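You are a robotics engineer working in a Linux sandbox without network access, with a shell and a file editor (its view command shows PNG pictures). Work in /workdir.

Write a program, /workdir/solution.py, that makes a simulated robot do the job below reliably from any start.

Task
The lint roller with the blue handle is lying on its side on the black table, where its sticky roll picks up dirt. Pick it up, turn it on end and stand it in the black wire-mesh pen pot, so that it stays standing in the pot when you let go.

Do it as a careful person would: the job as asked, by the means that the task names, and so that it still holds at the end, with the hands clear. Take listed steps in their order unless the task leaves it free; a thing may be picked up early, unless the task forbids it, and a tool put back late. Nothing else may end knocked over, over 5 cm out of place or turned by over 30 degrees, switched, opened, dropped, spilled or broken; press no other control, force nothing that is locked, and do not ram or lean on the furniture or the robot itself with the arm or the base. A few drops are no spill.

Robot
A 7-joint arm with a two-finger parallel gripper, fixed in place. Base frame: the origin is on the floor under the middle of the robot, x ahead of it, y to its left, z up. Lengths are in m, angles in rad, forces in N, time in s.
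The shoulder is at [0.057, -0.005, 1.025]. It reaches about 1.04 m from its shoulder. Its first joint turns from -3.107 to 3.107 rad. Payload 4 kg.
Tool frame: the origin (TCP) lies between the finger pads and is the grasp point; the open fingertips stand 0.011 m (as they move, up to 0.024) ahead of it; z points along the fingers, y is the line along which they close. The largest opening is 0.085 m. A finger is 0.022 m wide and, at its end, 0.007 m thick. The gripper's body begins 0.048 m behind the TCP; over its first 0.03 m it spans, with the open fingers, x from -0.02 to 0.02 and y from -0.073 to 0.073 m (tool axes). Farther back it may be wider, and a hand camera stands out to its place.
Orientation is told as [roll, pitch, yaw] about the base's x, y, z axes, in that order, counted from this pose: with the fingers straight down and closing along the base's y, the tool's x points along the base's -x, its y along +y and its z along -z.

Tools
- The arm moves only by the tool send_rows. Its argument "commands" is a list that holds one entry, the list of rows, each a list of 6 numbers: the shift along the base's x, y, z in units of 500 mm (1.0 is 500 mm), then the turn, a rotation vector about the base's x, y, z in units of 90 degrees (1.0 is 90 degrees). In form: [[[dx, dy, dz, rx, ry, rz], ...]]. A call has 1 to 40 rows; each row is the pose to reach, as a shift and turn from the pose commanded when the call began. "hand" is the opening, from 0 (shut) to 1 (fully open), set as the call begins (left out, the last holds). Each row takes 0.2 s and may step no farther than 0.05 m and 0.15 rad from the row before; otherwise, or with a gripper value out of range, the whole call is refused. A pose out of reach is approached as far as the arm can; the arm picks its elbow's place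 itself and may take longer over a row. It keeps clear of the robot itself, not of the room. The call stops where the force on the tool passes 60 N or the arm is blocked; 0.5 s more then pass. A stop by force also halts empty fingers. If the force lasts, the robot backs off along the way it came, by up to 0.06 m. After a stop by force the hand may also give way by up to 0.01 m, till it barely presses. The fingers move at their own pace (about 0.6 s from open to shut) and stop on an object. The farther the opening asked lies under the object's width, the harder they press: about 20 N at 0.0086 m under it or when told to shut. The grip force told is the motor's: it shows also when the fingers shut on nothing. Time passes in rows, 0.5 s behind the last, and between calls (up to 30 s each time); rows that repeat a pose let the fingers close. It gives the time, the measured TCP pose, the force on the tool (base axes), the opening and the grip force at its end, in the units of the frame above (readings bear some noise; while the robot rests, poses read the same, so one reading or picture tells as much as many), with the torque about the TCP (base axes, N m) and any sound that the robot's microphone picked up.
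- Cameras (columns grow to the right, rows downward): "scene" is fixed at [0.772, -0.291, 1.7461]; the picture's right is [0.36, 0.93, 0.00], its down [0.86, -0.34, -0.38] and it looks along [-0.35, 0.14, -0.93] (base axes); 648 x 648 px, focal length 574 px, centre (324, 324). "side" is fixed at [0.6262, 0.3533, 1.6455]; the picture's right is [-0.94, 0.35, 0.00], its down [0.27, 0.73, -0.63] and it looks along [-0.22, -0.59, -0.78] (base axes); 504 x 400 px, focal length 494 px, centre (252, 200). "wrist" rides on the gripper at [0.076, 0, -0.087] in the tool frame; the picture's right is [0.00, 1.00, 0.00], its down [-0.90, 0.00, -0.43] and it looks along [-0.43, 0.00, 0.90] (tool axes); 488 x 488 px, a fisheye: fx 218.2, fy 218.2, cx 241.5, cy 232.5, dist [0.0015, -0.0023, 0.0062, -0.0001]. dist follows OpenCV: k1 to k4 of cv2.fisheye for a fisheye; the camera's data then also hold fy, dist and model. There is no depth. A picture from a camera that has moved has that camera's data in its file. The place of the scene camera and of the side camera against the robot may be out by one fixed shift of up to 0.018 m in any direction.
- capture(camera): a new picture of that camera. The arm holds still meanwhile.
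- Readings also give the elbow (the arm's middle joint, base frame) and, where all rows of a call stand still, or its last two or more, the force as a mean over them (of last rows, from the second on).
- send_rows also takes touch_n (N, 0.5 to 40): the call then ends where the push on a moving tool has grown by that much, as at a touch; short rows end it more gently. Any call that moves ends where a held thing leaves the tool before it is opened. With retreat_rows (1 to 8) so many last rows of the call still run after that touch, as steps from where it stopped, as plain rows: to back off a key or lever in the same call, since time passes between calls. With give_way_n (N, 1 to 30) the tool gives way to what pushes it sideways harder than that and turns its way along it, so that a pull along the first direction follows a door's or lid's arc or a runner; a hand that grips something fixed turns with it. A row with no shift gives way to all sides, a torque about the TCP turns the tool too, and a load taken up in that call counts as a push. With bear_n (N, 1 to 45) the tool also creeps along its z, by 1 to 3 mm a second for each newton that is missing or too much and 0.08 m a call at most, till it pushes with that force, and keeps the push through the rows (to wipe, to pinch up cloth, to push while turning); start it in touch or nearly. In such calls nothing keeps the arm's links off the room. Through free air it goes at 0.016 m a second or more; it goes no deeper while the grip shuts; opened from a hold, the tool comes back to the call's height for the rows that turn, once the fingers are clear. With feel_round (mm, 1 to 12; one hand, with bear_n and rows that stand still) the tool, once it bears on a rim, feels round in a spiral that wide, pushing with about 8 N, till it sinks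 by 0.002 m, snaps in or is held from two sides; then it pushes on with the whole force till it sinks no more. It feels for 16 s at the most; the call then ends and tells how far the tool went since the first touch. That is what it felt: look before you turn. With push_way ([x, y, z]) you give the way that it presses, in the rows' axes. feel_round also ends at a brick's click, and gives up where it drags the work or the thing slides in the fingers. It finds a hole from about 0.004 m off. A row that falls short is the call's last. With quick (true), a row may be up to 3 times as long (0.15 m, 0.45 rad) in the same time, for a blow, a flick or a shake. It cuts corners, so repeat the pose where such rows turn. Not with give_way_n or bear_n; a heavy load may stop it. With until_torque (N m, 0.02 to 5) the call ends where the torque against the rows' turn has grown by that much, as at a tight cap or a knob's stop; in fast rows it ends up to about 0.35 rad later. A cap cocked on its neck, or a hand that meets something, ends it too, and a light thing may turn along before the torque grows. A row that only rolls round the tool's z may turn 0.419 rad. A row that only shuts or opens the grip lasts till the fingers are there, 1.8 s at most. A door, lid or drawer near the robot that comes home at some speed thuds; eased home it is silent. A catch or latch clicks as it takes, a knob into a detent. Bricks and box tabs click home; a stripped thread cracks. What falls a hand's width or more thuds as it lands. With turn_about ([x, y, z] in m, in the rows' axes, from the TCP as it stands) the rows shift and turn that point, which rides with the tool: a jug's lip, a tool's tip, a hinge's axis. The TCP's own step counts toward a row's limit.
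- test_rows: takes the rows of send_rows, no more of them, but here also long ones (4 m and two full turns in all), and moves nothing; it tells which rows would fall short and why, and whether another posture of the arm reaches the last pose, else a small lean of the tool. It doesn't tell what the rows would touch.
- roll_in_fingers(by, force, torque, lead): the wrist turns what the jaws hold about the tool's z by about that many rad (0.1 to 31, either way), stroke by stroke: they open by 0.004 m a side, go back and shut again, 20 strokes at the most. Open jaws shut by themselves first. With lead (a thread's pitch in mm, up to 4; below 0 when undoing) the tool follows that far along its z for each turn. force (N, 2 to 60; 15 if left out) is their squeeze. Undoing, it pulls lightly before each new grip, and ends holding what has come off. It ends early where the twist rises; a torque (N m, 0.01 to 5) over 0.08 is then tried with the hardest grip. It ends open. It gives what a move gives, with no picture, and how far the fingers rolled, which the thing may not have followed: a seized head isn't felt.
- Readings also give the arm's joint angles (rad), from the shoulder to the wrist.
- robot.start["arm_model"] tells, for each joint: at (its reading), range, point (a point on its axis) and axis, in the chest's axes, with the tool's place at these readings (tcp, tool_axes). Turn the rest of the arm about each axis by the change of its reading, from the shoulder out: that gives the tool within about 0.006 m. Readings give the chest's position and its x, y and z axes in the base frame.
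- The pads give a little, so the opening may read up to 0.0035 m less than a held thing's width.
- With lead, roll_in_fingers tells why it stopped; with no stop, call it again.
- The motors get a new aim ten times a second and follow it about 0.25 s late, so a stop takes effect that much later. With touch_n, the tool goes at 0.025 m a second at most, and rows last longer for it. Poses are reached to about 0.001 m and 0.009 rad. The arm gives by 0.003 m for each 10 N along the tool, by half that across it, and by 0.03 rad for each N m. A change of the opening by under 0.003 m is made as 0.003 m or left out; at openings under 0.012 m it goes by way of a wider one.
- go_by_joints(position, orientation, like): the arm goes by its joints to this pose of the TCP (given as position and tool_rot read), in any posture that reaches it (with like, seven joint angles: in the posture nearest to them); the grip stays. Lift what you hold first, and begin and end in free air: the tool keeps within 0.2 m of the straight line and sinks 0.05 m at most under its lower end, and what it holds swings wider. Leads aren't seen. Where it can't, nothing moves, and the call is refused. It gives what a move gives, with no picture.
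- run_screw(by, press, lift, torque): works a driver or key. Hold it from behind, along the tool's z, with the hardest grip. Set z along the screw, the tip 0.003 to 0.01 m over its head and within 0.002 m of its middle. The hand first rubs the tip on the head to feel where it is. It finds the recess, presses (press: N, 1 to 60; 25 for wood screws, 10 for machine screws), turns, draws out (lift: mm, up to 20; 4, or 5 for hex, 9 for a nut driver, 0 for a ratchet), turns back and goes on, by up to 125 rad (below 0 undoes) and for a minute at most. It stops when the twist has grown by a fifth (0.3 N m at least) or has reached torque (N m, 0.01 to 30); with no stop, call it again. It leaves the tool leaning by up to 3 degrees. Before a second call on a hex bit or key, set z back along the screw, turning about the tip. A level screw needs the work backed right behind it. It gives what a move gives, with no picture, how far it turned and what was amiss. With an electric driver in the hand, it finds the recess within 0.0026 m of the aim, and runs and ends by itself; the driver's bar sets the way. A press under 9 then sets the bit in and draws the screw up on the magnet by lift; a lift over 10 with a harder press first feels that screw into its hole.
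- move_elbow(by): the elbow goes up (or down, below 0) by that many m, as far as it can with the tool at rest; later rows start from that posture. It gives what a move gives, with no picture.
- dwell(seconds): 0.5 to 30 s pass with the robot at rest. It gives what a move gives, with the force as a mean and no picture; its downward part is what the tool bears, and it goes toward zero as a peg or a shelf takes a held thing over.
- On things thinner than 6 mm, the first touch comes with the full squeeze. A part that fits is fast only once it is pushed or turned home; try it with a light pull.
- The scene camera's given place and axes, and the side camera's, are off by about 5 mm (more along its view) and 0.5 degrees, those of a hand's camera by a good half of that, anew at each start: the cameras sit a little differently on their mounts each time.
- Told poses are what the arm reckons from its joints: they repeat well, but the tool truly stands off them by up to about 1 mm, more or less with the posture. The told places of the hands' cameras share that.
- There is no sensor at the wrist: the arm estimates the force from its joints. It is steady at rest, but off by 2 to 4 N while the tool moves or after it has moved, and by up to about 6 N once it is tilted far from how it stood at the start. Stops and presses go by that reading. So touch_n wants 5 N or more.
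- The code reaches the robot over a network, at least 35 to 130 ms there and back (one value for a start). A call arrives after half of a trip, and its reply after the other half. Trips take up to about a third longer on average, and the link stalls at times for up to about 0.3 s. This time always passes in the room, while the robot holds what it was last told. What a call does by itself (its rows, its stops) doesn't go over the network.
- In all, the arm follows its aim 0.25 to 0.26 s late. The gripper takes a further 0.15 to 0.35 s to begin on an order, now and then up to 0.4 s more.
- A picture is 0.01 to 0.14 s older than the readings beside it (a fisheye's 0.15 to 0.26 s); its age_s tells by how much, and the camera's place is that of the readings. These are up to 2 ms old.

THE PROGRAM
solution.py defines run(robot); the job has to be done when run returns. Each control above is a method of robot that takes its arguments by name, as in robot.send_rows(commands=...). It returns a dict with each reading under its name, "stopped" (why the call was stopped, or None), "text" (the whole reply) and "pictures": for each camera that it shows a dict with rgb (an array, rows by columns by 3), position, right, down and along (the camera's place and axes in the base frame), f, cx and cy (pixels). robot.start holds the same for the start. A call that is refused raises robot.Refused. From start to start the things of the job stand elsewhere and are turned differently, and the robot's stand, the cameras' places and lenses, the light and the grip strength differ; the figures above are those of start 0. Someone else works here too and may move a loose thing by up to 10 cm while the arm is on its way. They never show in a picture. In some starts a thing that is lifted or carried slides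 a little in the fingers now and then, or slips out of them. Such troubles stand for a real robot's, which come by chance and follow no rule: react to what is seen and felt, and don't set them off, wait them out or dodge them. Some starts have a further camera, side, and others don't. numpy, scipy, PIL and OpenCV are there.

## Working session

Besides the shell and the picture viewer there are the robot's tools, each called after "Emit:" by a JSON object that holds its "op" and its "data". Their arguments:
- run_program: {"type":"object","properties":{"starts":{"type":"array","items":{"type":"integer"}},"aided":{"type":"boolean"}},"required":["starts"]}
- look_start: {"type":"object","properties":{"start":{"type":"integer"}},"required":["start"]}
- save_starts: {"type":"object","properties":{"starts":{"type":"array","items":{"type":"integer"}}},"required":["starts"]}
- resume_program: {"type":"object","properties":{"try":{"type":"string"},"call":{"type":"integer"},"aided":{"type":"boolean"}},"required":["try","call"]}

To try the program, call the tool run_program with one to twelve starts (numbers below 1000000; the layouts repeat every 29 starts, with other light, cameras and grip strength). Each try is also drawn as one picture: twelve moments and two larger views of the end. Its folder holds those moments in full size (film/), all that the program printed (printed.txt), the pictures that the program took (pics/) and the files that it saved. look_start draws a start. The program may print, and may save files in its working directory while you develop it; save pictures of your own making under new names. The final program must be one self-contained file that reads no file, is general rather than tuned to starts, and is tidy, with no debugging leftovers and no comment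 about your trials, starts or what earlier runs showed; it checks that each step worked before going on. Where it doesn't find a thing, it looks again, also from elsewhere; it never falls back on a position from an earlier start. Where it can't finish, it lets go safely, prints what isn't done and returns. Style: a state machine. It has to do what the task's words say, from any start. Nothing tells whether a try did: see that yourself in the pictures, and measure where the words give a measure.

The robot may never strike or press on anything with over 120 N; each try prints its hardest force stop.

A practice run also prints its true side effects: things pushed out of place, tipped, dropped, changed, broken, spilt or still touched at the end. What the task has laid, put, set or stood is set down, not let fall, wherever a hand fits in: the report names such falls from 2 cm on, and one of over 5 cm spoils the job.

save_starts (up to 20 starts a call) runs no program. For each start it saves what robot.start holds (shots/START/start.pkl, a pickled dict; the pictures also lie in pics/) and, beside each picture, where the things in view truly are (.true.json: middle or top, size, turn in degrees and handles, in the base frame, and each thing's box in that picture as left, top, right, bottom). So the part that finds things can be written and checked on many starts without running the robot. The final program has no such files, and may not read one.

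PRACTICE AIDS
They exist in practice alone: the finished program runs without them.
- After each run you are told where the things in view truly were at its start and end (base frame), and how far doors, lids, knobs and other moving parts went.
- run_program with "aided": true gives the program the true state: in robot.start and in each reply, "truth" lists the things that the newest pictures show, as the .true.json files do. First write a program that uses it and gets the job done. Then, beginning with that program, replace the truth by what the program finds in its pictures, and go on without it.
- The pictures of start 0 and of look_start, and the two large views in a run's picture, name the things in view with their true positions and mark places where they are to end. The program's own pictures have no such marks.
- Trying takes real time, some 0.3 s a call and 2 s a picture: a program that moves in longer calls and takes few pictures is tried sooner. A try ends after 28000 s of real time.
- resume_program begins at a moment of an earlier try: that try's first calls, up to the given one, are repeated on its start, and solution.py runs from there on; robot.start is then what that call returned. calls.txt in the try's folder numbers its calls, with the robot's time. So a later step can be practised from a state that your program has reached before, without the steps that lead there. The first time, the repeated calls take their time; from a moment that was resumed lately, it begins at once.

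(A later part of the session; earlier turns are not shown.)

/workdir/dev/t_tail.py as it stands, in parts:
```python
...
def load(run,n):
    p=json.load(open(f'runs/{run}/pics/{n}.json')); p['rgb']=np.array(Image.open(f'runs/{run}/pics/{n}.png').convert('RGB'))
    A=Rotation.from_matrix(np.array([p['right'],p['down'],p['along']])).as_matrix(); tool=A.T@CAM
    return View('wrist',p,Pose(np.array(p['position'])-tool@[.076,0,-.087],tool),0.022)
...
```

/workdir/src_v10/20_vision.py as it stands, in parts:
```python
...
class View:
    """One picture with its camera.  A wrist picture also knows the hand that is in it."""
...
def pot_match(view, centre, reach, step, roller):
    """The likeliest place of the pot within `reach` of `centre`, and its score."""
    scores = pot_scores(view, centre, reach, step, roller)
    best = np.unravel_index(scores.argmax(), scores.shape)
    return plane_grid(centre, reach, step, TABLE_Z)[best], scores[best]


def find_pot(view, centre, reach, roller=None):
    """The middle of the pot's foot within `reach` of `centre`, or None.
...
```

View /workdir/runs/039_start354/film.png

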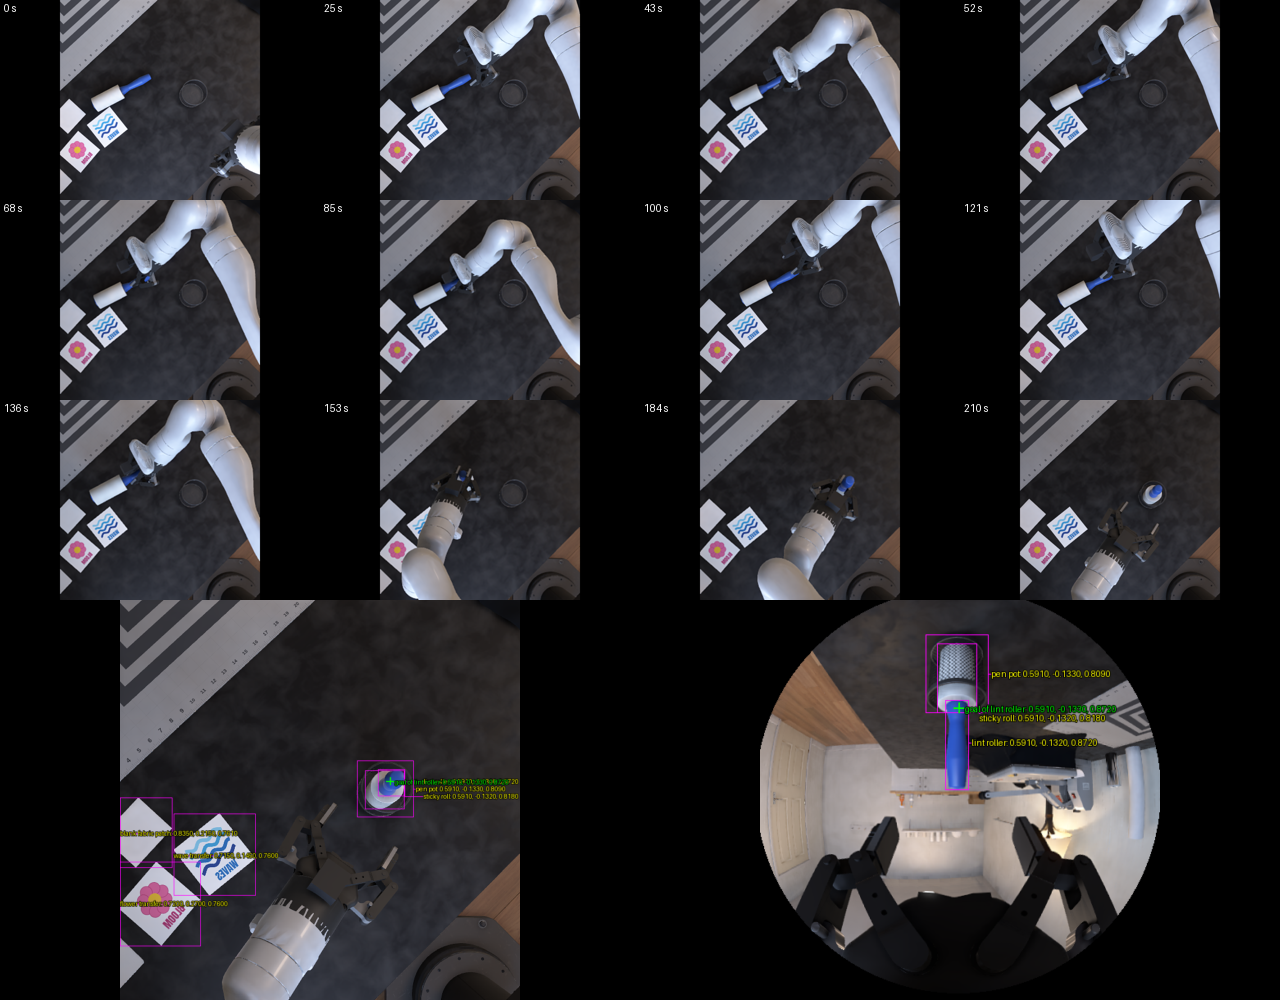

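```bash
cd /workdir && ls runs/039_start354 runs/039_start354/pics | head -120; for s in 357 361 363 365; do echo "== $s"; awk '{printf "%s:%s:%s ", $1,$2,substr($4,1,4)}' runs/039_start$s/calls.txt; echo; done
```

```text
runs/039_start354:
calls.txt
film
film.png
pics
printed.txt
solution.py

runs/039_start354/pics:
000_scene.json
000_scene.png
000_side.json
000_side.png
000_wrist.json
000_wrist.png
004_wrist.json
004_wrist.png
006_wrist.json
006_wrist.png
009_wrist.json
009_wrist.png
010_scene.json
010_scene.png
013_wrist.json
013_wrist.png
014_scene.json
014_scene.png
017_wrist.json
017_wrist.png
018_scene.json
018_scene.png
022_wrist.json
022_wrist.png
030_scene.json
030_scene.png
031_side.json
031_side.png
032_wrist.json
032_wrist.png
035_wrist.json
035_wrist.png
036_scene.json
036_scene.png
039_wrist.json
039_wrist.png
040_scene.json
040_scene.png
043_wrist.json
043_wrist.png
051_scene.json
051_scene.png
052_side.json
052_side.png
053_wrist.json
053_wrist.png
056_wrist.json
056_wrist.png
057_scene.json
057_scene.png
060_wrist.json
060_wrist.png
061_scene.json
061_scene.png
064_wrist.json
064_wrist.png
072_scene.json
072_scene.png
073_side.json
073_side.png
074_wrist.json
074_wrist.png
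077_wrist.json
077_wrist.png
078_scene.json
078_scene.png
081_wrist.json
081_wrist.png
082_scene.json
082_scene.png
085_wrist.json
085_wrist.png
093_scene.json
093_scene.png
094_side.json
094_side.png
095_wrist.json
095_wrist.png
098_wrist.json
098_wrist.png
099_scene.json
099_scene.png
102_wrist.json
102_wrist.png
103_scene.json
103_scene.png
106_wrist.json
106_wrist.png
109_wrist.json
109_wrist.png
110_scene.json
110_scene.png
114_wrist.json
114_wrist.png
125_scene.json
125_scene.png
126_side.json
126_side.png
127_wrist.json
127_wrist.png
130_wrist.json
130_wrist.png
133_wrist.json
133_wrist.png
137_wrist.json
137_wrist.png
139_wrist.json
139_wrist.png
142_wrist.json
142_wrist.png
146_wrist.json
== 357
1:13.4:go_b 2:13.5:test 3:13.5:capt 4:18.6:send 5:18.6:capt 6:23.7:send 7:23.8:capt 8:26.2:send 9:28.3:send 10:28.4:capt 11:28.6:capt 12:31.8:send 13:33.7:send 14:33.8:capt 15:35.9:send 16:36.0:capt 17:36.5:capt 18:36.9:test 19:41.6:send 20:46.4:send 21:46.4:capt 22:47.8:dwel 23:47.9:test 24:49.0:send 25:54.5:send 26:56.4:send 27:58.0:send 28:59.7:send 29:61.5:send 30:63.5:dwel 31:63.6:capt 32:63.6:capt 33:63.7:capt 34:73.2:go_b 35:73.4:test 36:73.5:capt 37:75.5:send 38:77.7:send 39:77.7:capt 40:80.6:send 41:82.8:send 42:82.8:capt 43:85.2:send 44:85.3:capt 45:85.8:capt 46:85.9:capt 47:86.2:test 48:87.8:send 49:87.8:capt 50:88.3:capt 51:88.4:capt 52:88.6:test 53:91.4:send 54:91.4:capt 55:91.9:test 56:93.0:send 57:93.1:capt 58:93.6:test 59:99.0:send 60:99.0:capt 61:100.9:send 62:104.0:send 63:104.1:capt 64:106.8:send 65:109.8:send 66:111.7:send 67:113.3:dwel 68:113.3:capt 
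== 361
1:8.1:go_b 2:8.2:test 3:8.3:capt 4:13.5:send 5:13.6:capt 6:18.8:send 7:18.9:capt 8:19.2:capt 9:21.3:send 10:23.5:send 11:23.6:capt 12:23.9:capt 13:27.0:send 14:29.3:send 15:29.4:capt 16:32.2:send 17:32.3:capt 18:32.9:capt 19:33.3:test 20:39.5:send 21:41.7:send 22:43.5:send 23:45.1:send 24:47.3:dwel 25:47.5:capt 26:47.6:capt 27:47.8:capt 28:50.8:go_b 29:50.9:test 30:51.0:capt 31:51.6:capt 32:53.3:send 33:55.5:send 34:55.6:capt 35:55.9:capt 36:58.9:send 37:60.9:send 38:61.0:capt 39:63.2:send 40:63.3:capt 41:63.9:capt 42:64.3:test 43:66.3:send 44:66.4:capt 45:67.0:capt 46:67.2:test 47:69.1:send 48:71.3:send 49:73.2:send 50:74.6:send 51:76.7:dwel 52:76.8:capt 53:76.9:capt 54:77.1:capt 55:82.7:go_b 56:82.9:test 57:83.0:capt 58:85.3:send 59:87.5:send 60:87.6:capt 61:88.2:capt 62:91.1:send 63:93.2:send 64:93.3:capt 65:96.2:send 66:96.3:capt 67:96.9:capt 68:97.3:test 69:100.3:send 70:100.5:capt 71:101.0:capt 72:101.3:test 73:104.1:send 74:104.2:capt 75:104.8:test 76:106.3:send 77:106.5:capt 78:107.0:test 79:112.5:send 80:112.6:capt 81:114.6:send 82:117.1:send 83:117.2:capt 84:120.0:send 85:123.0:send 86:125.1:send 87:126.7:dwel 88:126.8:capt 
== 363
1:15.7:go_b 2:15.8:test 3:15.9:capt 4:21.1:send 5:21.2:capt 6:26.4:send 7:26.6:capt 8:26.9:capt 9:28.3:go_b 10:28.5:test 11:28.6:capt 12:28.9:capt 13:31.4:send 14:33.6:send 15:33.8:capt 16:34.1:capt 17:37.2:send 18:39.3:send 19:39.4:capt 20:42.2:send 21:42.4:capt 22:43.0:capt 23:43.4:test 24:49.5:send 25:51.4:send 26:53.7:send 27:55.5:send 28:58.2:send 29:60.4:dwel 30:60.5:capt 31:60.6:capt 32:60.8:capt 33:65.3:go_b 34:65.4:test 35:65.6:capt 36:67.5:send 37:69.7:send 38:69.8:capt 39:70.2:capt 40:73.1:send 41:75.2:send 42:75.3:capt 43:78.1:send 44:78.2:capt 45:78.8:capt 46:79.3:test 47:86.3:send 48:86.5:capt 49:87.1:capt 50:87.3:test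 51:89.6:send 52:92.2:send 53:94.1:send 54:95.5:send 55:97.7:dwel 56:97.8:capt 57:98.0:capt 58:98.1:capt 59:100.6:go_b 60:100.7:test 61:100.9:capt 62:102.9:send 63:105.1:send 64:105.2:capt 65:108.2:send 66:110.2:send 67:110.4:capt 68:113.2:send 69:113.3:capt 70:114.1:test 71:116.7:send 72:116.8:capt 73:117.5:test 74:120.3:send 75:120.5:capt 76:121.1:test 77:122.3:send 78:122.4:capt 79:123.0:test 80:128.6:send 81:128.8:capt 82:130.8:send 83:133.6:send 84:133.7:capt 85:136.5:send 86:139.5:send 87:141.6:send 88:143.2:dwel 89:143.3:capt 
== 365
1:5.3:go_b 2:5.4:test 3:5.5:capt 4:10.6:send 5:10.7:capt 6:15.9:send 7:16.0:capt 8:18.4:send 9:20.6:send 10:20.7:capt 11:21.0:capt 12:23.9:send 13:26.1:send 14:26.2:capt 15:28.4:send 16:28.5:capt 17:29.3:test 18:31.4:send 19:33.6:send 20:35.4:send 21:38.0:send 22:40.1:dwel 23:40.2:capt 24:40.3:capt 25:40.4:capt 26:43.1:go_b 27:43.2:test 28:43.3:capt 29:45.0:send 30:47.3:send 31:47.4:capt 32:47.6:capt 33:50.5:send 34:52.7:send 35:52.8:capt 36:55.0:send 37:55.1:capt 38:55.9:test 39:58.7:send 40:60.7:send 41:62.5:send 42:64.7:send 43:66.8:dwel 44:66.9:capt 45:67.0:capt 46:67.1:capt 47:70.1:go_b 48:70.2:test 49:70.3:capt 50:72.1:send 51:74.3:send 52:74.4:capt 53:74.7:capt 54:77.6:send 55:79.8:send 56:79.9:capt 57:82.1:send 58:82.2:capt 59:83.0:test 60:89.2:send 61:89.3:capt 62:89.9:test 63:92.7:send 64:92.8:capt 65:93.3:test 66:98.9:send 67:99.0:capt 68:101.0:send 69:103.9:send 70:104.0:capt 71:106.7:send 72:109.7:send 73:111.7:send 74:113.3:dwel 75:113.4:capt 
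```

```bash
cd /workdir && python - <<'EOF'
from PIL import Image, ImageDraw
import os
def sheet(items,name,cols=5,sz=300):
    rows=(len(items)+cols-1)//cols
    im=Image.new('RGB',(cols*sz,rows*sz))
    for k,p in enumerate(items):
        a=Image.open(p).convert('RGB').resize((sz,sz))
        ImageDraw.Draw(a).text((3,3),p.split('/')[1][-3:]+' '+os.path.basename(p)[:-4],fill=(255,255,0))
        im.paste(a,((k%cols)*sz,(k//cols)*sz))
    im.save(name)
d='runs/039_start354/pics/'
print(sorted(f for f in os.listdir(d) if f.endswith('png'))[-14:])
sheet([d+f'{n}.png' for n in ['022_wrist','032_wrist','043_wrist','064_wrist','085_wrist','106_wrist','109_wrist','114_wrist','125_scene','127_wrist','137_wrist','139_wrist','142_wrist','146_wrist']]+[d+sorted(f for f in os.listdir(d) if f.endswith('png'))[-2]],'/tmp/s354.png')
EOF
```

```text
['114_wrist.png', '125_scene.png', '126_side.png', '127_wrist.png', '130_wrist.png', '133_wrist.png', '137_wrist.png', '139_wrist.png', '142_wrist.png', '146_wrist.png', '149_wrist.png', '152_wrist.png', '156_wrist.png', '162_wrist.png']
```

View /tmp/s354.png

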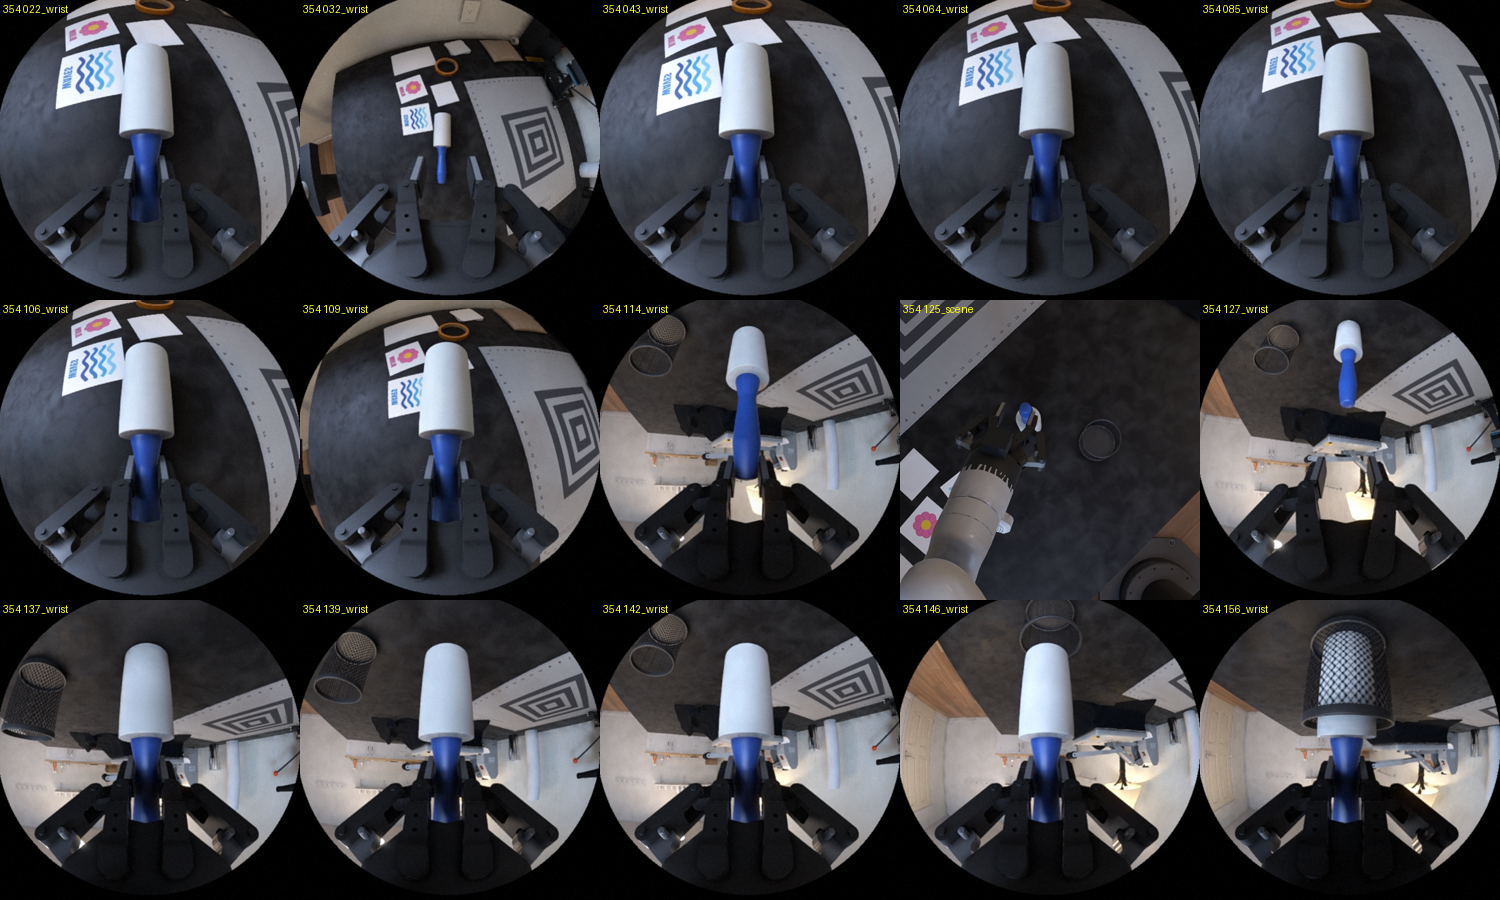

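```bash
cd /workdir && python - <<'EOF'
import json, os, numpy as np, solution as S
from PIL import Image, ImageDraw
d='runs/039_start354/pics/'
print(json.load(open(d+'000_scene.json')).keys())
for f in sorted(os.listdir(d)):
    if f.endswith('scene.png'):
        j=json.load(open(d+f[:-4]+'.json')); j['rgb']=np.array(Image.open(d+f).convert('RGB'))
        v=S.View('scene',j)
        p=S.find_pot(v,np.array([0.592,-0.138,0.76]),0.05)
        print(f, None if p is None else p.round(4))
for s in (357,361,363,365):
    d=f'runs/039_start{s}/pics/'
    print(s,[f[:-4] for f in sorted(os.listdir(d)) if f.endswith('png')])
EOF
```

```text
dict_keys(['position', 'right', 'down', 'along', 'f', 'cx', 'cy', 'age_s'])
000_scene.png [ 0.578  -0.1305  0.76  ]
010_scene.png [ 0.578  -0.1305  0.76  ]
014_scene.png [ 0.578  -0.1305  0.76  ]
018_scene.png [ 0.578  -0.1305  0.76  ]
030_scene.png [ 0.578  -0.1305  0.76  ]
036_scene.png [ 0.578  -0.1305  0.76  ]
040_scene.png [ 0.578  -0.1305  0.76  ]
051_scene.png [ 0.578  -0.1305  0.76  ]
057_scene.png [ 0.578  -0.1305  0.76  ]
061_scene.png [ 0.578  -0.1305  0.76  ]
072_scene.png [ 0.578  -0.1305  0.76  ]
078_scene.png [ 0.578  -0.1305  0.76  ]
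082_scene.png [ 0.578  -0.1305  0.76  ]
093_scene.png [ 0.578  -0.1305  0.76  ]
099_scene.png [ 0.578  -0.1305  0.76  ]
103_scene.png [ 0.578  -0.1305  0.76  ]
110_scene.png [ 0.578  -0.1305  0.76  ]
125_scene.png [ 0.578  -0.1305  0.76  ]
357 ['000_scene', '000_side', '000_wrist', '004_wrist', '007_wrist', '010_wrist', '013_wrist', '014_scene', '018_wrist', '020_wrist', '021_scene', '026_wrist', '039_scene', '040_side', '041_wrist', '045_wrist', '048_wrist', '052_wrist', '054_wrist', '055_scene', '056_side', '059_wrist', '060_scene', '061_side', '064_wrist', '067_wrist', '072_wrist', '075_wrist', '082_wrist']
361 ['000_scene', '000_side', '000_wrist', '004_wrist', '007_wrist', '010_wrist', '011_scene', '014_wrist', '015_scene', '019_wrist', '021_wrist', '022_scene', '031_scene', '032_side', '033_wrist', '036_wrist', '037_scene', '040_wrist', '041_scene', '044_wrist', '047_wrist', '048_scene', '051_wrist', '052_scene', '060_scene', '061_side', '062_wrist', '066_wrist', '069_wrist', '070_scene', '073_wrist', '076_wrist', '077_scene', '080_wrist', '081_scene', '084_wrist', '087_wrist', '092_wrist', '095_wrist', '102_wrist']
363 ['000_scene', '000_side', '000_wrist', '004_wrist', '007_wrist', '010_wrist', '011_scene', '014_wrist', '015_scene', '018_wrist', '019_scene', '023_wrist', '025_wrist', '026_scene', '036_scene', '037_side', '038_wrist', '041_wrist', '045_wrist', '046_scene', '049_wrist', '052_wrist', '053_scene', '057_wrist', '058_scene', '067_scene', '068_side', '069_wrist', '072_wrist', '076_wrist', '079_wrist', '082_wrist', '085_wrist', '089_wrist', '092_wrist', '096_wrist', '099_wrist', '105_wrist']
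365 ['000_scene', '000_side', '000_wrist', '004_wrist', '007_wrist', '010_wrist', '013_wrist', '014_scene', '018_wrist', '020_wrist', '029_scene', '030_side', '031_wrist', '034_wrist', '038_wrist', '039_scene', '043_wrist', '045_wrist', '054_scene', '055_side', '056_wrist', '059_wrist', '063_wrist', '064_scene', '068_wrist', '070_wrist', '074_wrist', '077_wrist', '081_wrist', '084_wrist', '091_wrist']
```

View /workdir/runs/039_start361/film.png

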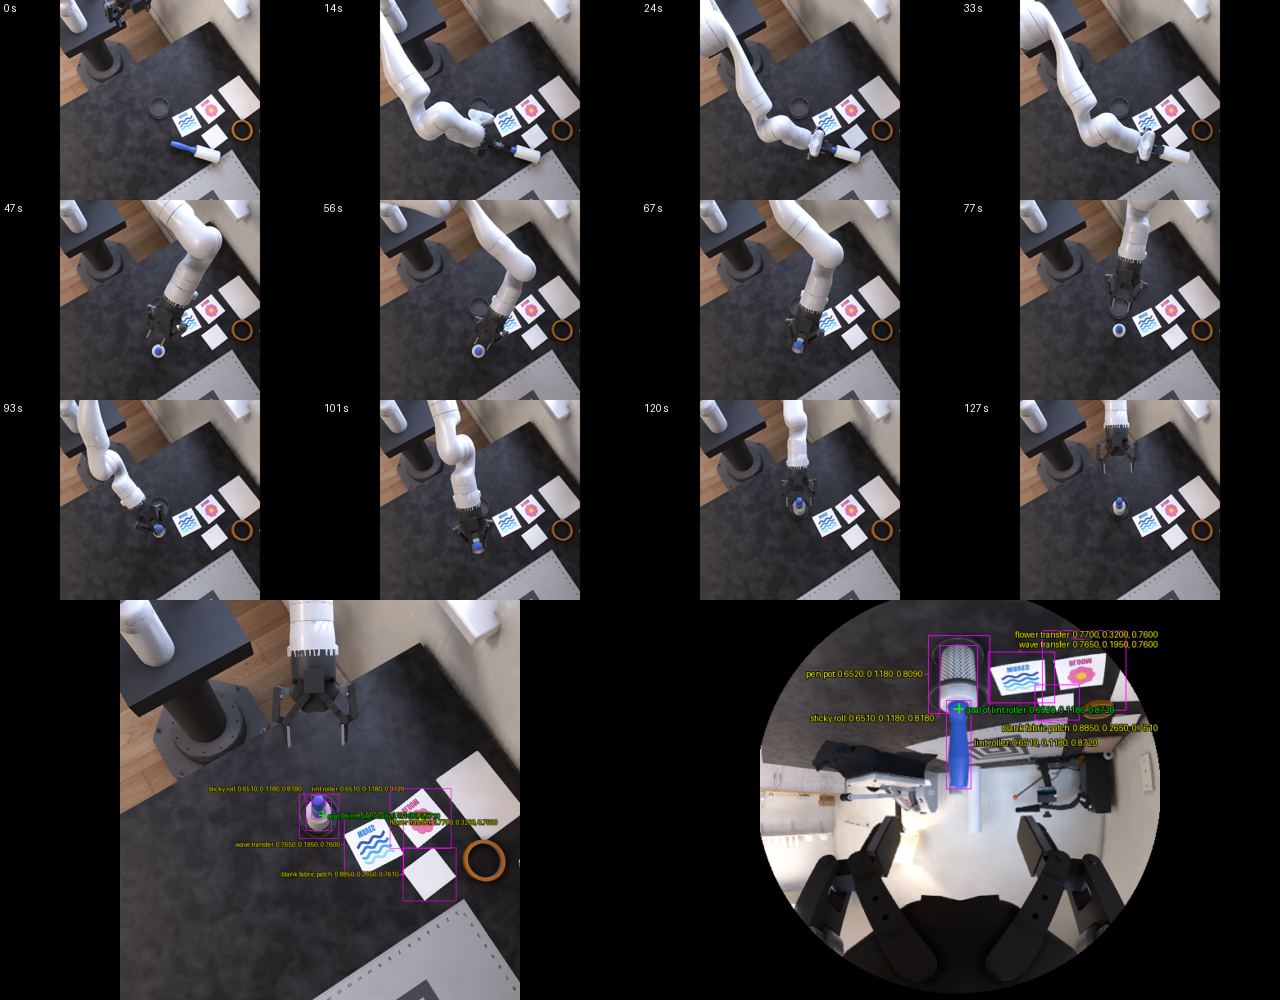

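```bash
cd /workdir && python - <<'EOF'
import json, os, numpy as np, solution as S
from PIL import Image, ImageDraw
d='runs/039_start354/pics/'
for f in sorted(os.listdir(d)):
    if f.endswith('wrist.png') and int(f[:3])>=114:
        j=json.load(open(d+f[:-4]+'.json')); j['rgb']=np.array(Image.open(d+f).convert('RGB'))
        v=S.View('wrist',j)
        p,s=S.pot_match(v,np.array([0.592,-0.138,0.76]),0.02,0.0005,None)
        print(f, p.round(4), round(float(s),2), np.round(j['position'],4))
def sheet(items,name,cols=4,sz=380):
    rows=(len(items)+cols-1)//cols
    im=Image.new('RGB',(cols*sz,rows*sz))
    for k,p in enumerate(items):
        a=Image.open(p).convert('RGB').resize((sz,sz))
        ImageDraw.Draw(a).text((3,3),p.split('/')[1][-3:]+' '+os.path.basename(p)[:-4],fill=(255,255,0))
        im.paste(a,((k%cols)*sz,(k//cols)*sz))
    im.save(name)
sheet([d+f'{n}_wrist.png' for n in ['130','133','137','146','149','152','156','162']],'/tmp/s354b.png')
EOF
ls runs/039_start354/film
```

```text
114_wrist.png [ 0.589 -0.143  0.76 ] 0.47 [0.6659 0.0499 1.01  ]
127_wrist.png [ 0.589 -0.143  0.76 ] 0.52 [0.6497 0.078  1.0658]
130_wrist.png [ 0.59 -0.14  0.76] 0.34 [0.6268 0.118  1.0351]
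133_wrist.png [ 0.5895 -0.1485  0.76  ] 0.33 [0.6488 0.0776 0.9118]
137_wrist.png [ 0.589  -0.1495  0.76  ] 0.33 [0.6689 0.0469 0.8874]
139_wrist.png [ 0.589  -0.1445  0.76  ] 0.41 [0.6689 0.0469 0.9524]
142_wrist.png [ 0.5885 -0.144   0.76  ] 0.5 [0.6603 0.0466 1.0065]
146_wrist.png [ 0.5895 -0.141   0.76  ] 0.42 [ 0.5654 -0.0243  1.0066]
149_wrist.png [ 0.59   -0.1445  0.76  ] 0.44 [ 0.5702 -0.0183  1.0058]
152_wrist.png [ 0.59  -0.141  0.76 ] 0.36 [ 0.5698 -0.0195  0.9006]
156_wrist.png [ 0.59   -0.1405  0.76  ] 0.25 [ 0.57   -0.022   0.8786]
162_wrist.png [ 0.5895 -0.14    0.76  ] 0.41 [0.5527 0.0733 0.9921]
00_0s.png
01_25s.png
02_43s.png
03_52s.png
04_68s.png
05_85s.png
06_100s.png
07_121s.png
08_136s.png
09_153s.png
10_184s.png
11_210s.png
```

View /tmp/s354b.png

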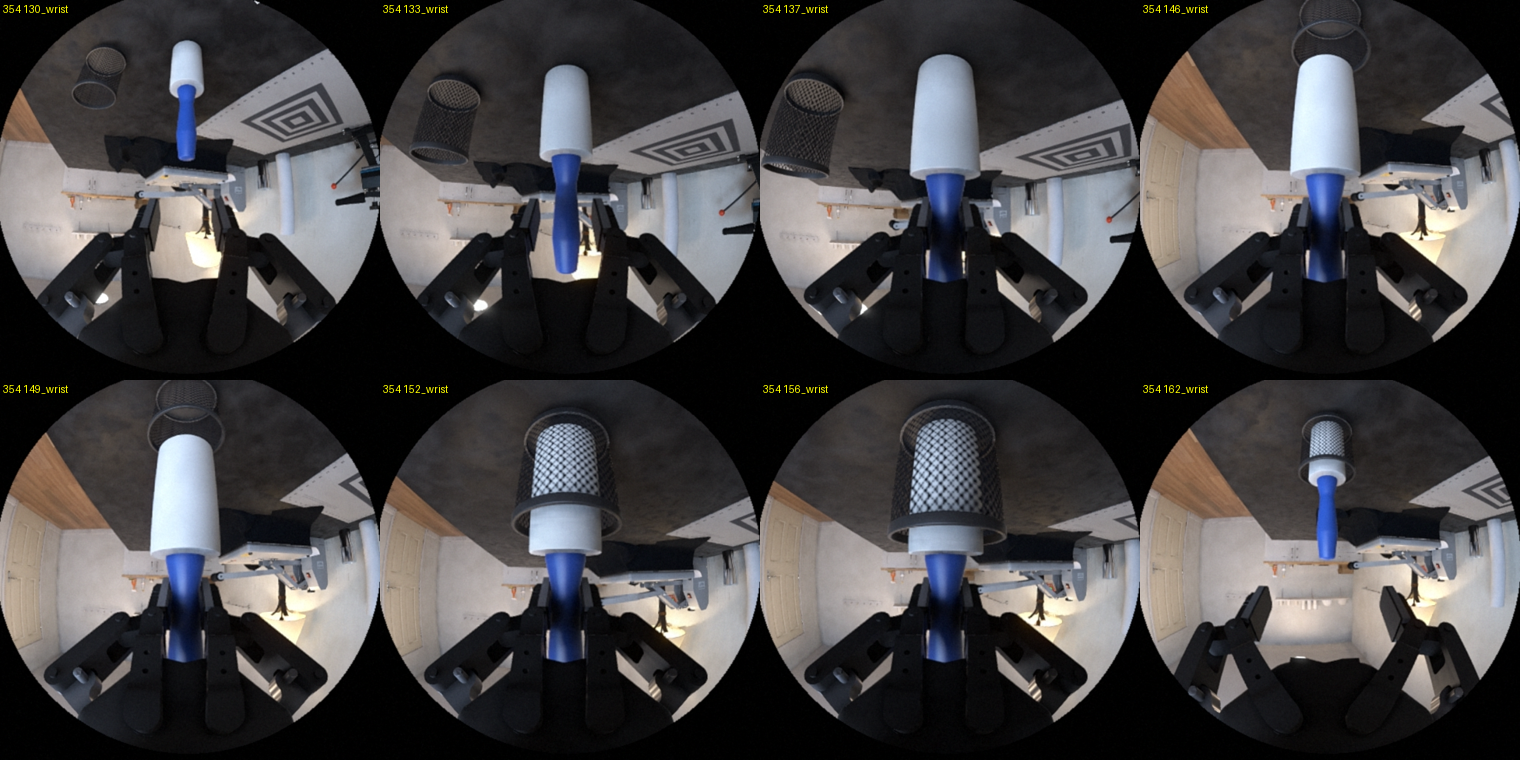

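Emit:
{"op": "run_program", "data": {"starts": [366,367,368,369,370,371,372,373,374,375,376,377]}}

```text
start 366: the program ran to its end; ended at 64 s after 40 calls; force stops 0; side effects: none; picture: runs/040_start366/film.png
truly, at the start (base frame, m): lint roller middle [0.765, -0.158, 0.786], turned 73.0 degrees; pen pot middle [0.508, -0.029, 0.809], turned -173.0 degrees
truly, at the end (base frame, m): lint roller middle [0.508, -0.033, 0.872], turned -105.0 degrees; pen pot middle [0.508, -0.029, 0.809], turned -173.0 degrees; sticky roll middle [0.508, -0.033, 0.818], turned to -0.7 degrees (shut 0.0, open 360.0); wave transfer middle [0.815, 0.195, 0.76], its own corners [[0.77, 0.249, 0.76], [0.761, 0.149, 0.76], [0.86, 0.141, 0.76], [0.869, 0.24, 0.76]], 100% lying open
truly, parts that move: sticky roll turns from 0 (shut) to 360 (open) degrees: 0 at the start, -0.7 to 0 on the way, -0.7 at the end
Done: the lint roller stands in the pen pot.

start 367: the program ran to its end; ended at 86 s after 57 calls; force stops 0; side effects: none; picture: runs/040_start367/film.png
truly, at the start (base frame, m): lint roller middle [0.712, -0.289, 0.786], turned -149.0 degrees; pen pot middle [0.551, -0.047, 0.809], turned 25.0 degrees; sticky roll middle [0.665, -0.317, 0.786], turned to 0.0 degrees (shut 0.0, open 360.0)
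truly, at the end (base frame, m): lint roller middle [0.551, -0.044, 0.872], turned 89.0 degrees; pen pot middle [0.551, -0.047, 0.809], turned 25.0 degrees; sticky roll middle [0.551, -0.044, 0.818], turned to 6.4 degrees (shut 0.0, open 360.0); wave transfer middle [0.765, 0.095, 0.76], its own corners [[0.72, 0.149, 0.76], [0.711, 0.049, 0.76], [0.81, 0.041, 0.76], [0.819, 0.14, 0.76]], 100% lying open
truly, parts that move: sticky roll turns from 0 (shut) to 360 (open) degrees: 0 at the start, -0.8 to 6.5 on the way, 6.4 at the end
Done: the lint roller stands in the pen pot.

start 368: the program ran to its end; ended at 106 s after 61 calls; force stops 0; side effects: none; picture: runs/040_start368/film.png
truly, at the start (base frame, m): lint roller middle [0.859, -0.053, 0.786], turned 131.0 degrees; pen pot middle [0.681, -0.099, 0.809], turned 130.0 degrees
truly, at the end (base frame, m): lint roller middle [0.68, -0.098, 0.872], turned -104.0 degrees; pen pot middle [0.681, -0.099, 0.809], turned 130.0 degrees; sticky roll middle [0.68, -0.098, 0.818], turned to -0.1 degrees (shut 0.0, open 360.0); wave transfer middle [0.815, 0.195, 0.76], its own corners [[0.77, 0.249, 0.76], [0.761, 0.149, 0.76], [0.86, 0.141, 0.76], [0.869, 0.24, 0.76]], 100% lying open; flower transfer middle [0.82, 0.32, 0.76], its own corners [[0.765, 0.364, 0.76], [0.776, 0.265, 0.76], [0.875, 0.275, 0.76], [0.865, 0.375, 0.76]], 100% lying open
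truly, parts that move: sticky roll turns from 0 (shut) to 360 (open) degrees: 0 at the start, -0.6 to 2 on the way, -0.1 at the end
Done: the lint roller stands in the pen pot.

start 369: the program ran to its end; ended at 104 s after 57 calls; force stops 0; side effects: none; picture: runs/040_start369/film.png
truly, at the start (base frame, m): lint roller middle [0.733, -0.159, 0.786], turned 145.0 degrees; pen pot middle [0.483, -0.066, 0.809], turned -92.0 degrees
truly, at the end (base frame, m): lint roller middle [0.482, -0.069, 0.872], turned 35.0 degrees; pen pot middle [0.483, -0.066, 0.809], turned -92.0 degrees; sticky roll middle [0.482, -0.069, 0.818], turned to 0.1 degrees (shut 0.0, open 360.0); wave transfer middle [0.815, 0.195, 0.76], its own corners [[0.77, 0.249, 0.76], [0.761, 0.149, 0.76], [0.86, 0.141, 0.76], [0.869, 0.24, 0.76]], 100% lying open
truly, parts that move: sticky roll turns from 0 (shut) to 360 (open) degrees: 0 at the start, 0 to 1.4 on the way, 0.1 at the end
Done: the lint roller stands in the pen pot.

start 370: the program ran to its end; ended at 95 s after 55 calls; force stops 0; side effects: none; picture: runs/040_start370/film.png
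truly, at the start (base frame, m): lint roller middle [0.859, -0.119, 0.786], turned -105.0 degrees; pen pot middle [0.591, -0.022, 0.809], turned 108.0 degrees
truly, at the end (base frame, m): lint roller middle [0.591, -0.02, 0.872], turned -162.0 degrees; pen pot middle [0.591, -0.022, 0.809], turned 108.0 degrees; sticky roll middle [0.591, -0.02, 0.818], turned to 85.0 degrees (shut 0.0, open 360.0)
truly, parts that move: sticky roll turns from 0 (shut) to 360 (open) degrees: 0 at the start, 0 to 86 on the way, 85 at the end
Done: the lint roller stands in the pen pot.

start 371: the program ran to its end; ended at 81 s after 47 calls; force stops 0; side effects: none; picture: runs/040_start371/film.png
truly, at the start (base frame, m): lint roller middle [0.774, -0.059, 0.786], turned 18.0 degrees; pen pot middle [0.702, 0.212, 0.809], turned 95.0 degrees
truly, at the end (base frame, m): lint roller middle [0.704, 0.214, 0.872], turned -156.0 degrees; pen pot middle [0.702, 0.212, 0.809], turned 95.0 degrees; sticky roll middle [0.704, 0.214, 0.818], turned to -3.7 degrees (shut 0.0, open 360.0); wave transfer middle [0.815, 0.195, 0.76], its own corners [[0.77, 0.249, 0.76], [0.761, 0.149, 0.76], [0.86, 0.141, 0.76], [0.869, 0.24, 0.76]], 100% lying open; flower transfer middle [0.82, 0.32, 0.76], its own corners [[0.765, 0.364, 0.76], [0.776, 0.265, 0.76], [0.875, 0.275, 0.76], [0.865, 0.375, 0.76]], 100% lying open; blank fabric patch middle [0.935, 0.265, 0.761], its own corners [[0.892, 0.307, 0.761], [0.898, 0.217, 0.761], [0.978, 0.223, 0.761], [0.972, 0.312, 0.761]], 100% lying open
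truly, parts that move: sticky roll turns from 0 (shut) to 360 (open) degrees: 0 at the start, -3.7 to 0.7 on the way, -3.7 at the end
Done: the lint roller stands in the pen pot.

start 372: the program ran to its end; ended at 93 s after 54 calls; force stops 0; side effects: none; picture: runs/040_start372/film.png
truly, at the start (base frame, m): lint roller middle [0.604, 0.125, 0.786], turned 180.0 degrees; pen pot middle [0.432, 0.086, 0.809], turned 104.0 degrees; sticky roll middle [0.55, 0.125, 0.786], turned to 0.0 degrees (shut 0.0, open 360.0)
truly, at the end (base frame, m): lint roller middle [0.432, 0.086, 0.872], turned -137.0 degrees; pen pot middle [0.432, 0.086, 0.809], turned 104.0 degrees; sticky roll middle [0.432, 0.086, 0.818], turned to -0.9 degrees (shut 0.0, open 360.0); wave transfer middle [0.715, 0.195, 0.76], its own corners [[0.67, 0.249, 0.76], [0.661, 0.149, 0.76], [0.76, 0.141, 0.76], [0.769, 0.24, 0.76]], 100% lying open; flower transfer middle [0.72, 0.32, 0.76], its own corners [[0.665, 0.364, 0.76], [0.676, 0.265, 0.76], [0.775, 0.275, 0.76], [0.765, 0.375, 0.76]], 100% lying open
truly, parts that move: sticky roll turns from 0 (shut) to 360 (open) degrees: 0 at the start, -0.9 to 2.1 on the way, -0.9 at the end
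Done: the lint roller stands in the pen pot.

start 373: the program ran to its end; ended at 79 s after 38 calls; force stops 0; side effects: none; picture: runs/040_start373/film.png
truly, at the start (base frame, m): lint roller middle [0.739, 0.043, 0.786], turned 97.0 degrees; pen pot middle [0.51, 0.135, 0.809], turned -152.0 degrees; sticky roll middle [0.732, 0.096, 0.786], turned to 0.0 degrees (shut 0.0, open 360.0)
truly, at the end (base frame, m): lint roller middle [0.509, 0.135, 0.872], turned -40.0 degrees; pen pot middle [0.51, 0.135, 0.809], turned -152.0 degrees; sticky roll middle [0.509, 0.135, 0.818], turned to 2.7 degrees (shut 0.0, open 360.0); wave transfer middle [0.765, 0.145, 0.76], its own corners [[0.72, 0.199, 0.76], [0.711, 0.099, 0.76], [0.81, 0.091, 0.76], [0.819, 0.19, 0.76]], 100% lying open
truly, parts that move: sticky roll turns from 0 (shut) to 360 (open) degrees: 0 at the start, 0 to 2.7 on the way, 2.7 at the end
Done: the lint roller stands in the pen pot.

start 374: the program ran to its end; ended at 176 s after 110 calls; force stops 0; side effects: none; picture: runs/040_start374/film.png
truly, at the start (base frame, m): lint roller middle [0.794, 0.065, 0.786], turned 3.0 degrees; pen pot middle [0.58, -0.113, 0.809], turned -15.0 degrees
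truly, at the end (base frame, m): lint roller middle [0.58, -0.112, 0.872], turned 90.0 degrees; pen pot middle [0.58, -0.113, 0.809], turned -15.0 degrees; sticky roll middle [0.58, -0.112, 0.818], turned to 48.4 degrees (shut 0.0, open 360.0); wave transfer middle [0.765, 0.145, 0.76], its own corners [[0.72, 0.199, 0.76], [0.711, 0.099, 0.76], [0.81, 0.091, 0.76], [0.819, 0.19, 0.76]], 100% lying open; flower transfer middle [0.77, 0.27, 0.76], its own corners [[0.715, 0.314, 0.76], [0.726, 0.215, 0.76], [0.825, 0.225, 0.76], [0.815, 0.325, 0.76]], 100% lying open
truly, parts that move: sticky roll turns from 0 (shut) to 360 (open) degrees: 0 at the start, 0 to 48.9 on the way, 48.4 at the end
Done: the lint roller stands in the pen pot.

start 375: the program ran to its end; ended at 106 s after 59 calls; force stops 0; side effects: none; picture: runs/040_start375/film.png
truly, at the start (base frame, m): lint roller middle [0.74, -0.182, 0.786], turned -89.0 degrees; pen pot middle [0.639, -0.092, 0.809], turned -167.0 degrees
truly, at the end (base frame, m): lint roller middle [0.639, -0.092, 0.872], turned 14.0 degrees; pen pot middle [0.639, -0.092, 0.809], turned -167.0 degrees; sticky roll middle [0.639, -0.092, 0.818], turned to -0.7 degrees (shut 0.0, open 360.0)
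truly, parts that move: sticky roll turns from 0 (shut) to 360 (open) degrees: 0 at the start, -1.1 to 0.3 on the way, -0.7 at the end
Done: the lint roller stands in the pen pot.

start 376: the program ran to its end; ended at 133 s after 78 calls; force stops 0; side effects: none; picture: runs/040_start376/film.png
truly, at the start (base frame, m): lint roller middle [0.796, -0.184, 0.786], turned 136.0 degrees; pen pot middle [0.55, -0.031, 0.809], turned 133.0 degrees
truly, at the end (base frame, m): lint roller middle [0.55, -0.028, 0.872], turned -135.0 degrees; pen pot middle [0.55, -0.031, 0.809], turned 133.0 degrees; sticky roll middle [0.55, -0.028, 0.818], turned to 4.2 degrees (shut 0.0, open 360.0)
truly, parts that move: sticky roll turns from 0 (shut) to 360 (open) degrees: 0 at the start, -0.3 to 4.3 on the way, 4.2 at the end
Done: the lint roller stands in the pen pot.

start 377: the program ran to its end; ended at 295 s after 174 calls; force stops 0; side effects: none; picture: runs/040_start377/film.png
truly, at the start (base frame, m): lint roller middle [0.753, -0.159, 0.786], turned 52.0 degrees; pen pot middle [0.446, -0.014, 0.809], turned -127.0 degrees
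truly, at the end (base frame, m): lint roller middle [0.444, -0.014, 0.872], turned -55.0 degrees; pen pot middle [0.446, -0.014, 0.809], turned -126.0 degrees; sticky roll middle [0.444, -0.014, 0.818], turned to -15.2 degrees (shut 0.0, open 360.0)
truly, parts that move: sticky roll turns from 0 (shut) to 360 (open) degrees: 0 at the start, -17.9 to 0 on the way, -15.2 at the end
Done: the lint roller stands in the pen pot.
```

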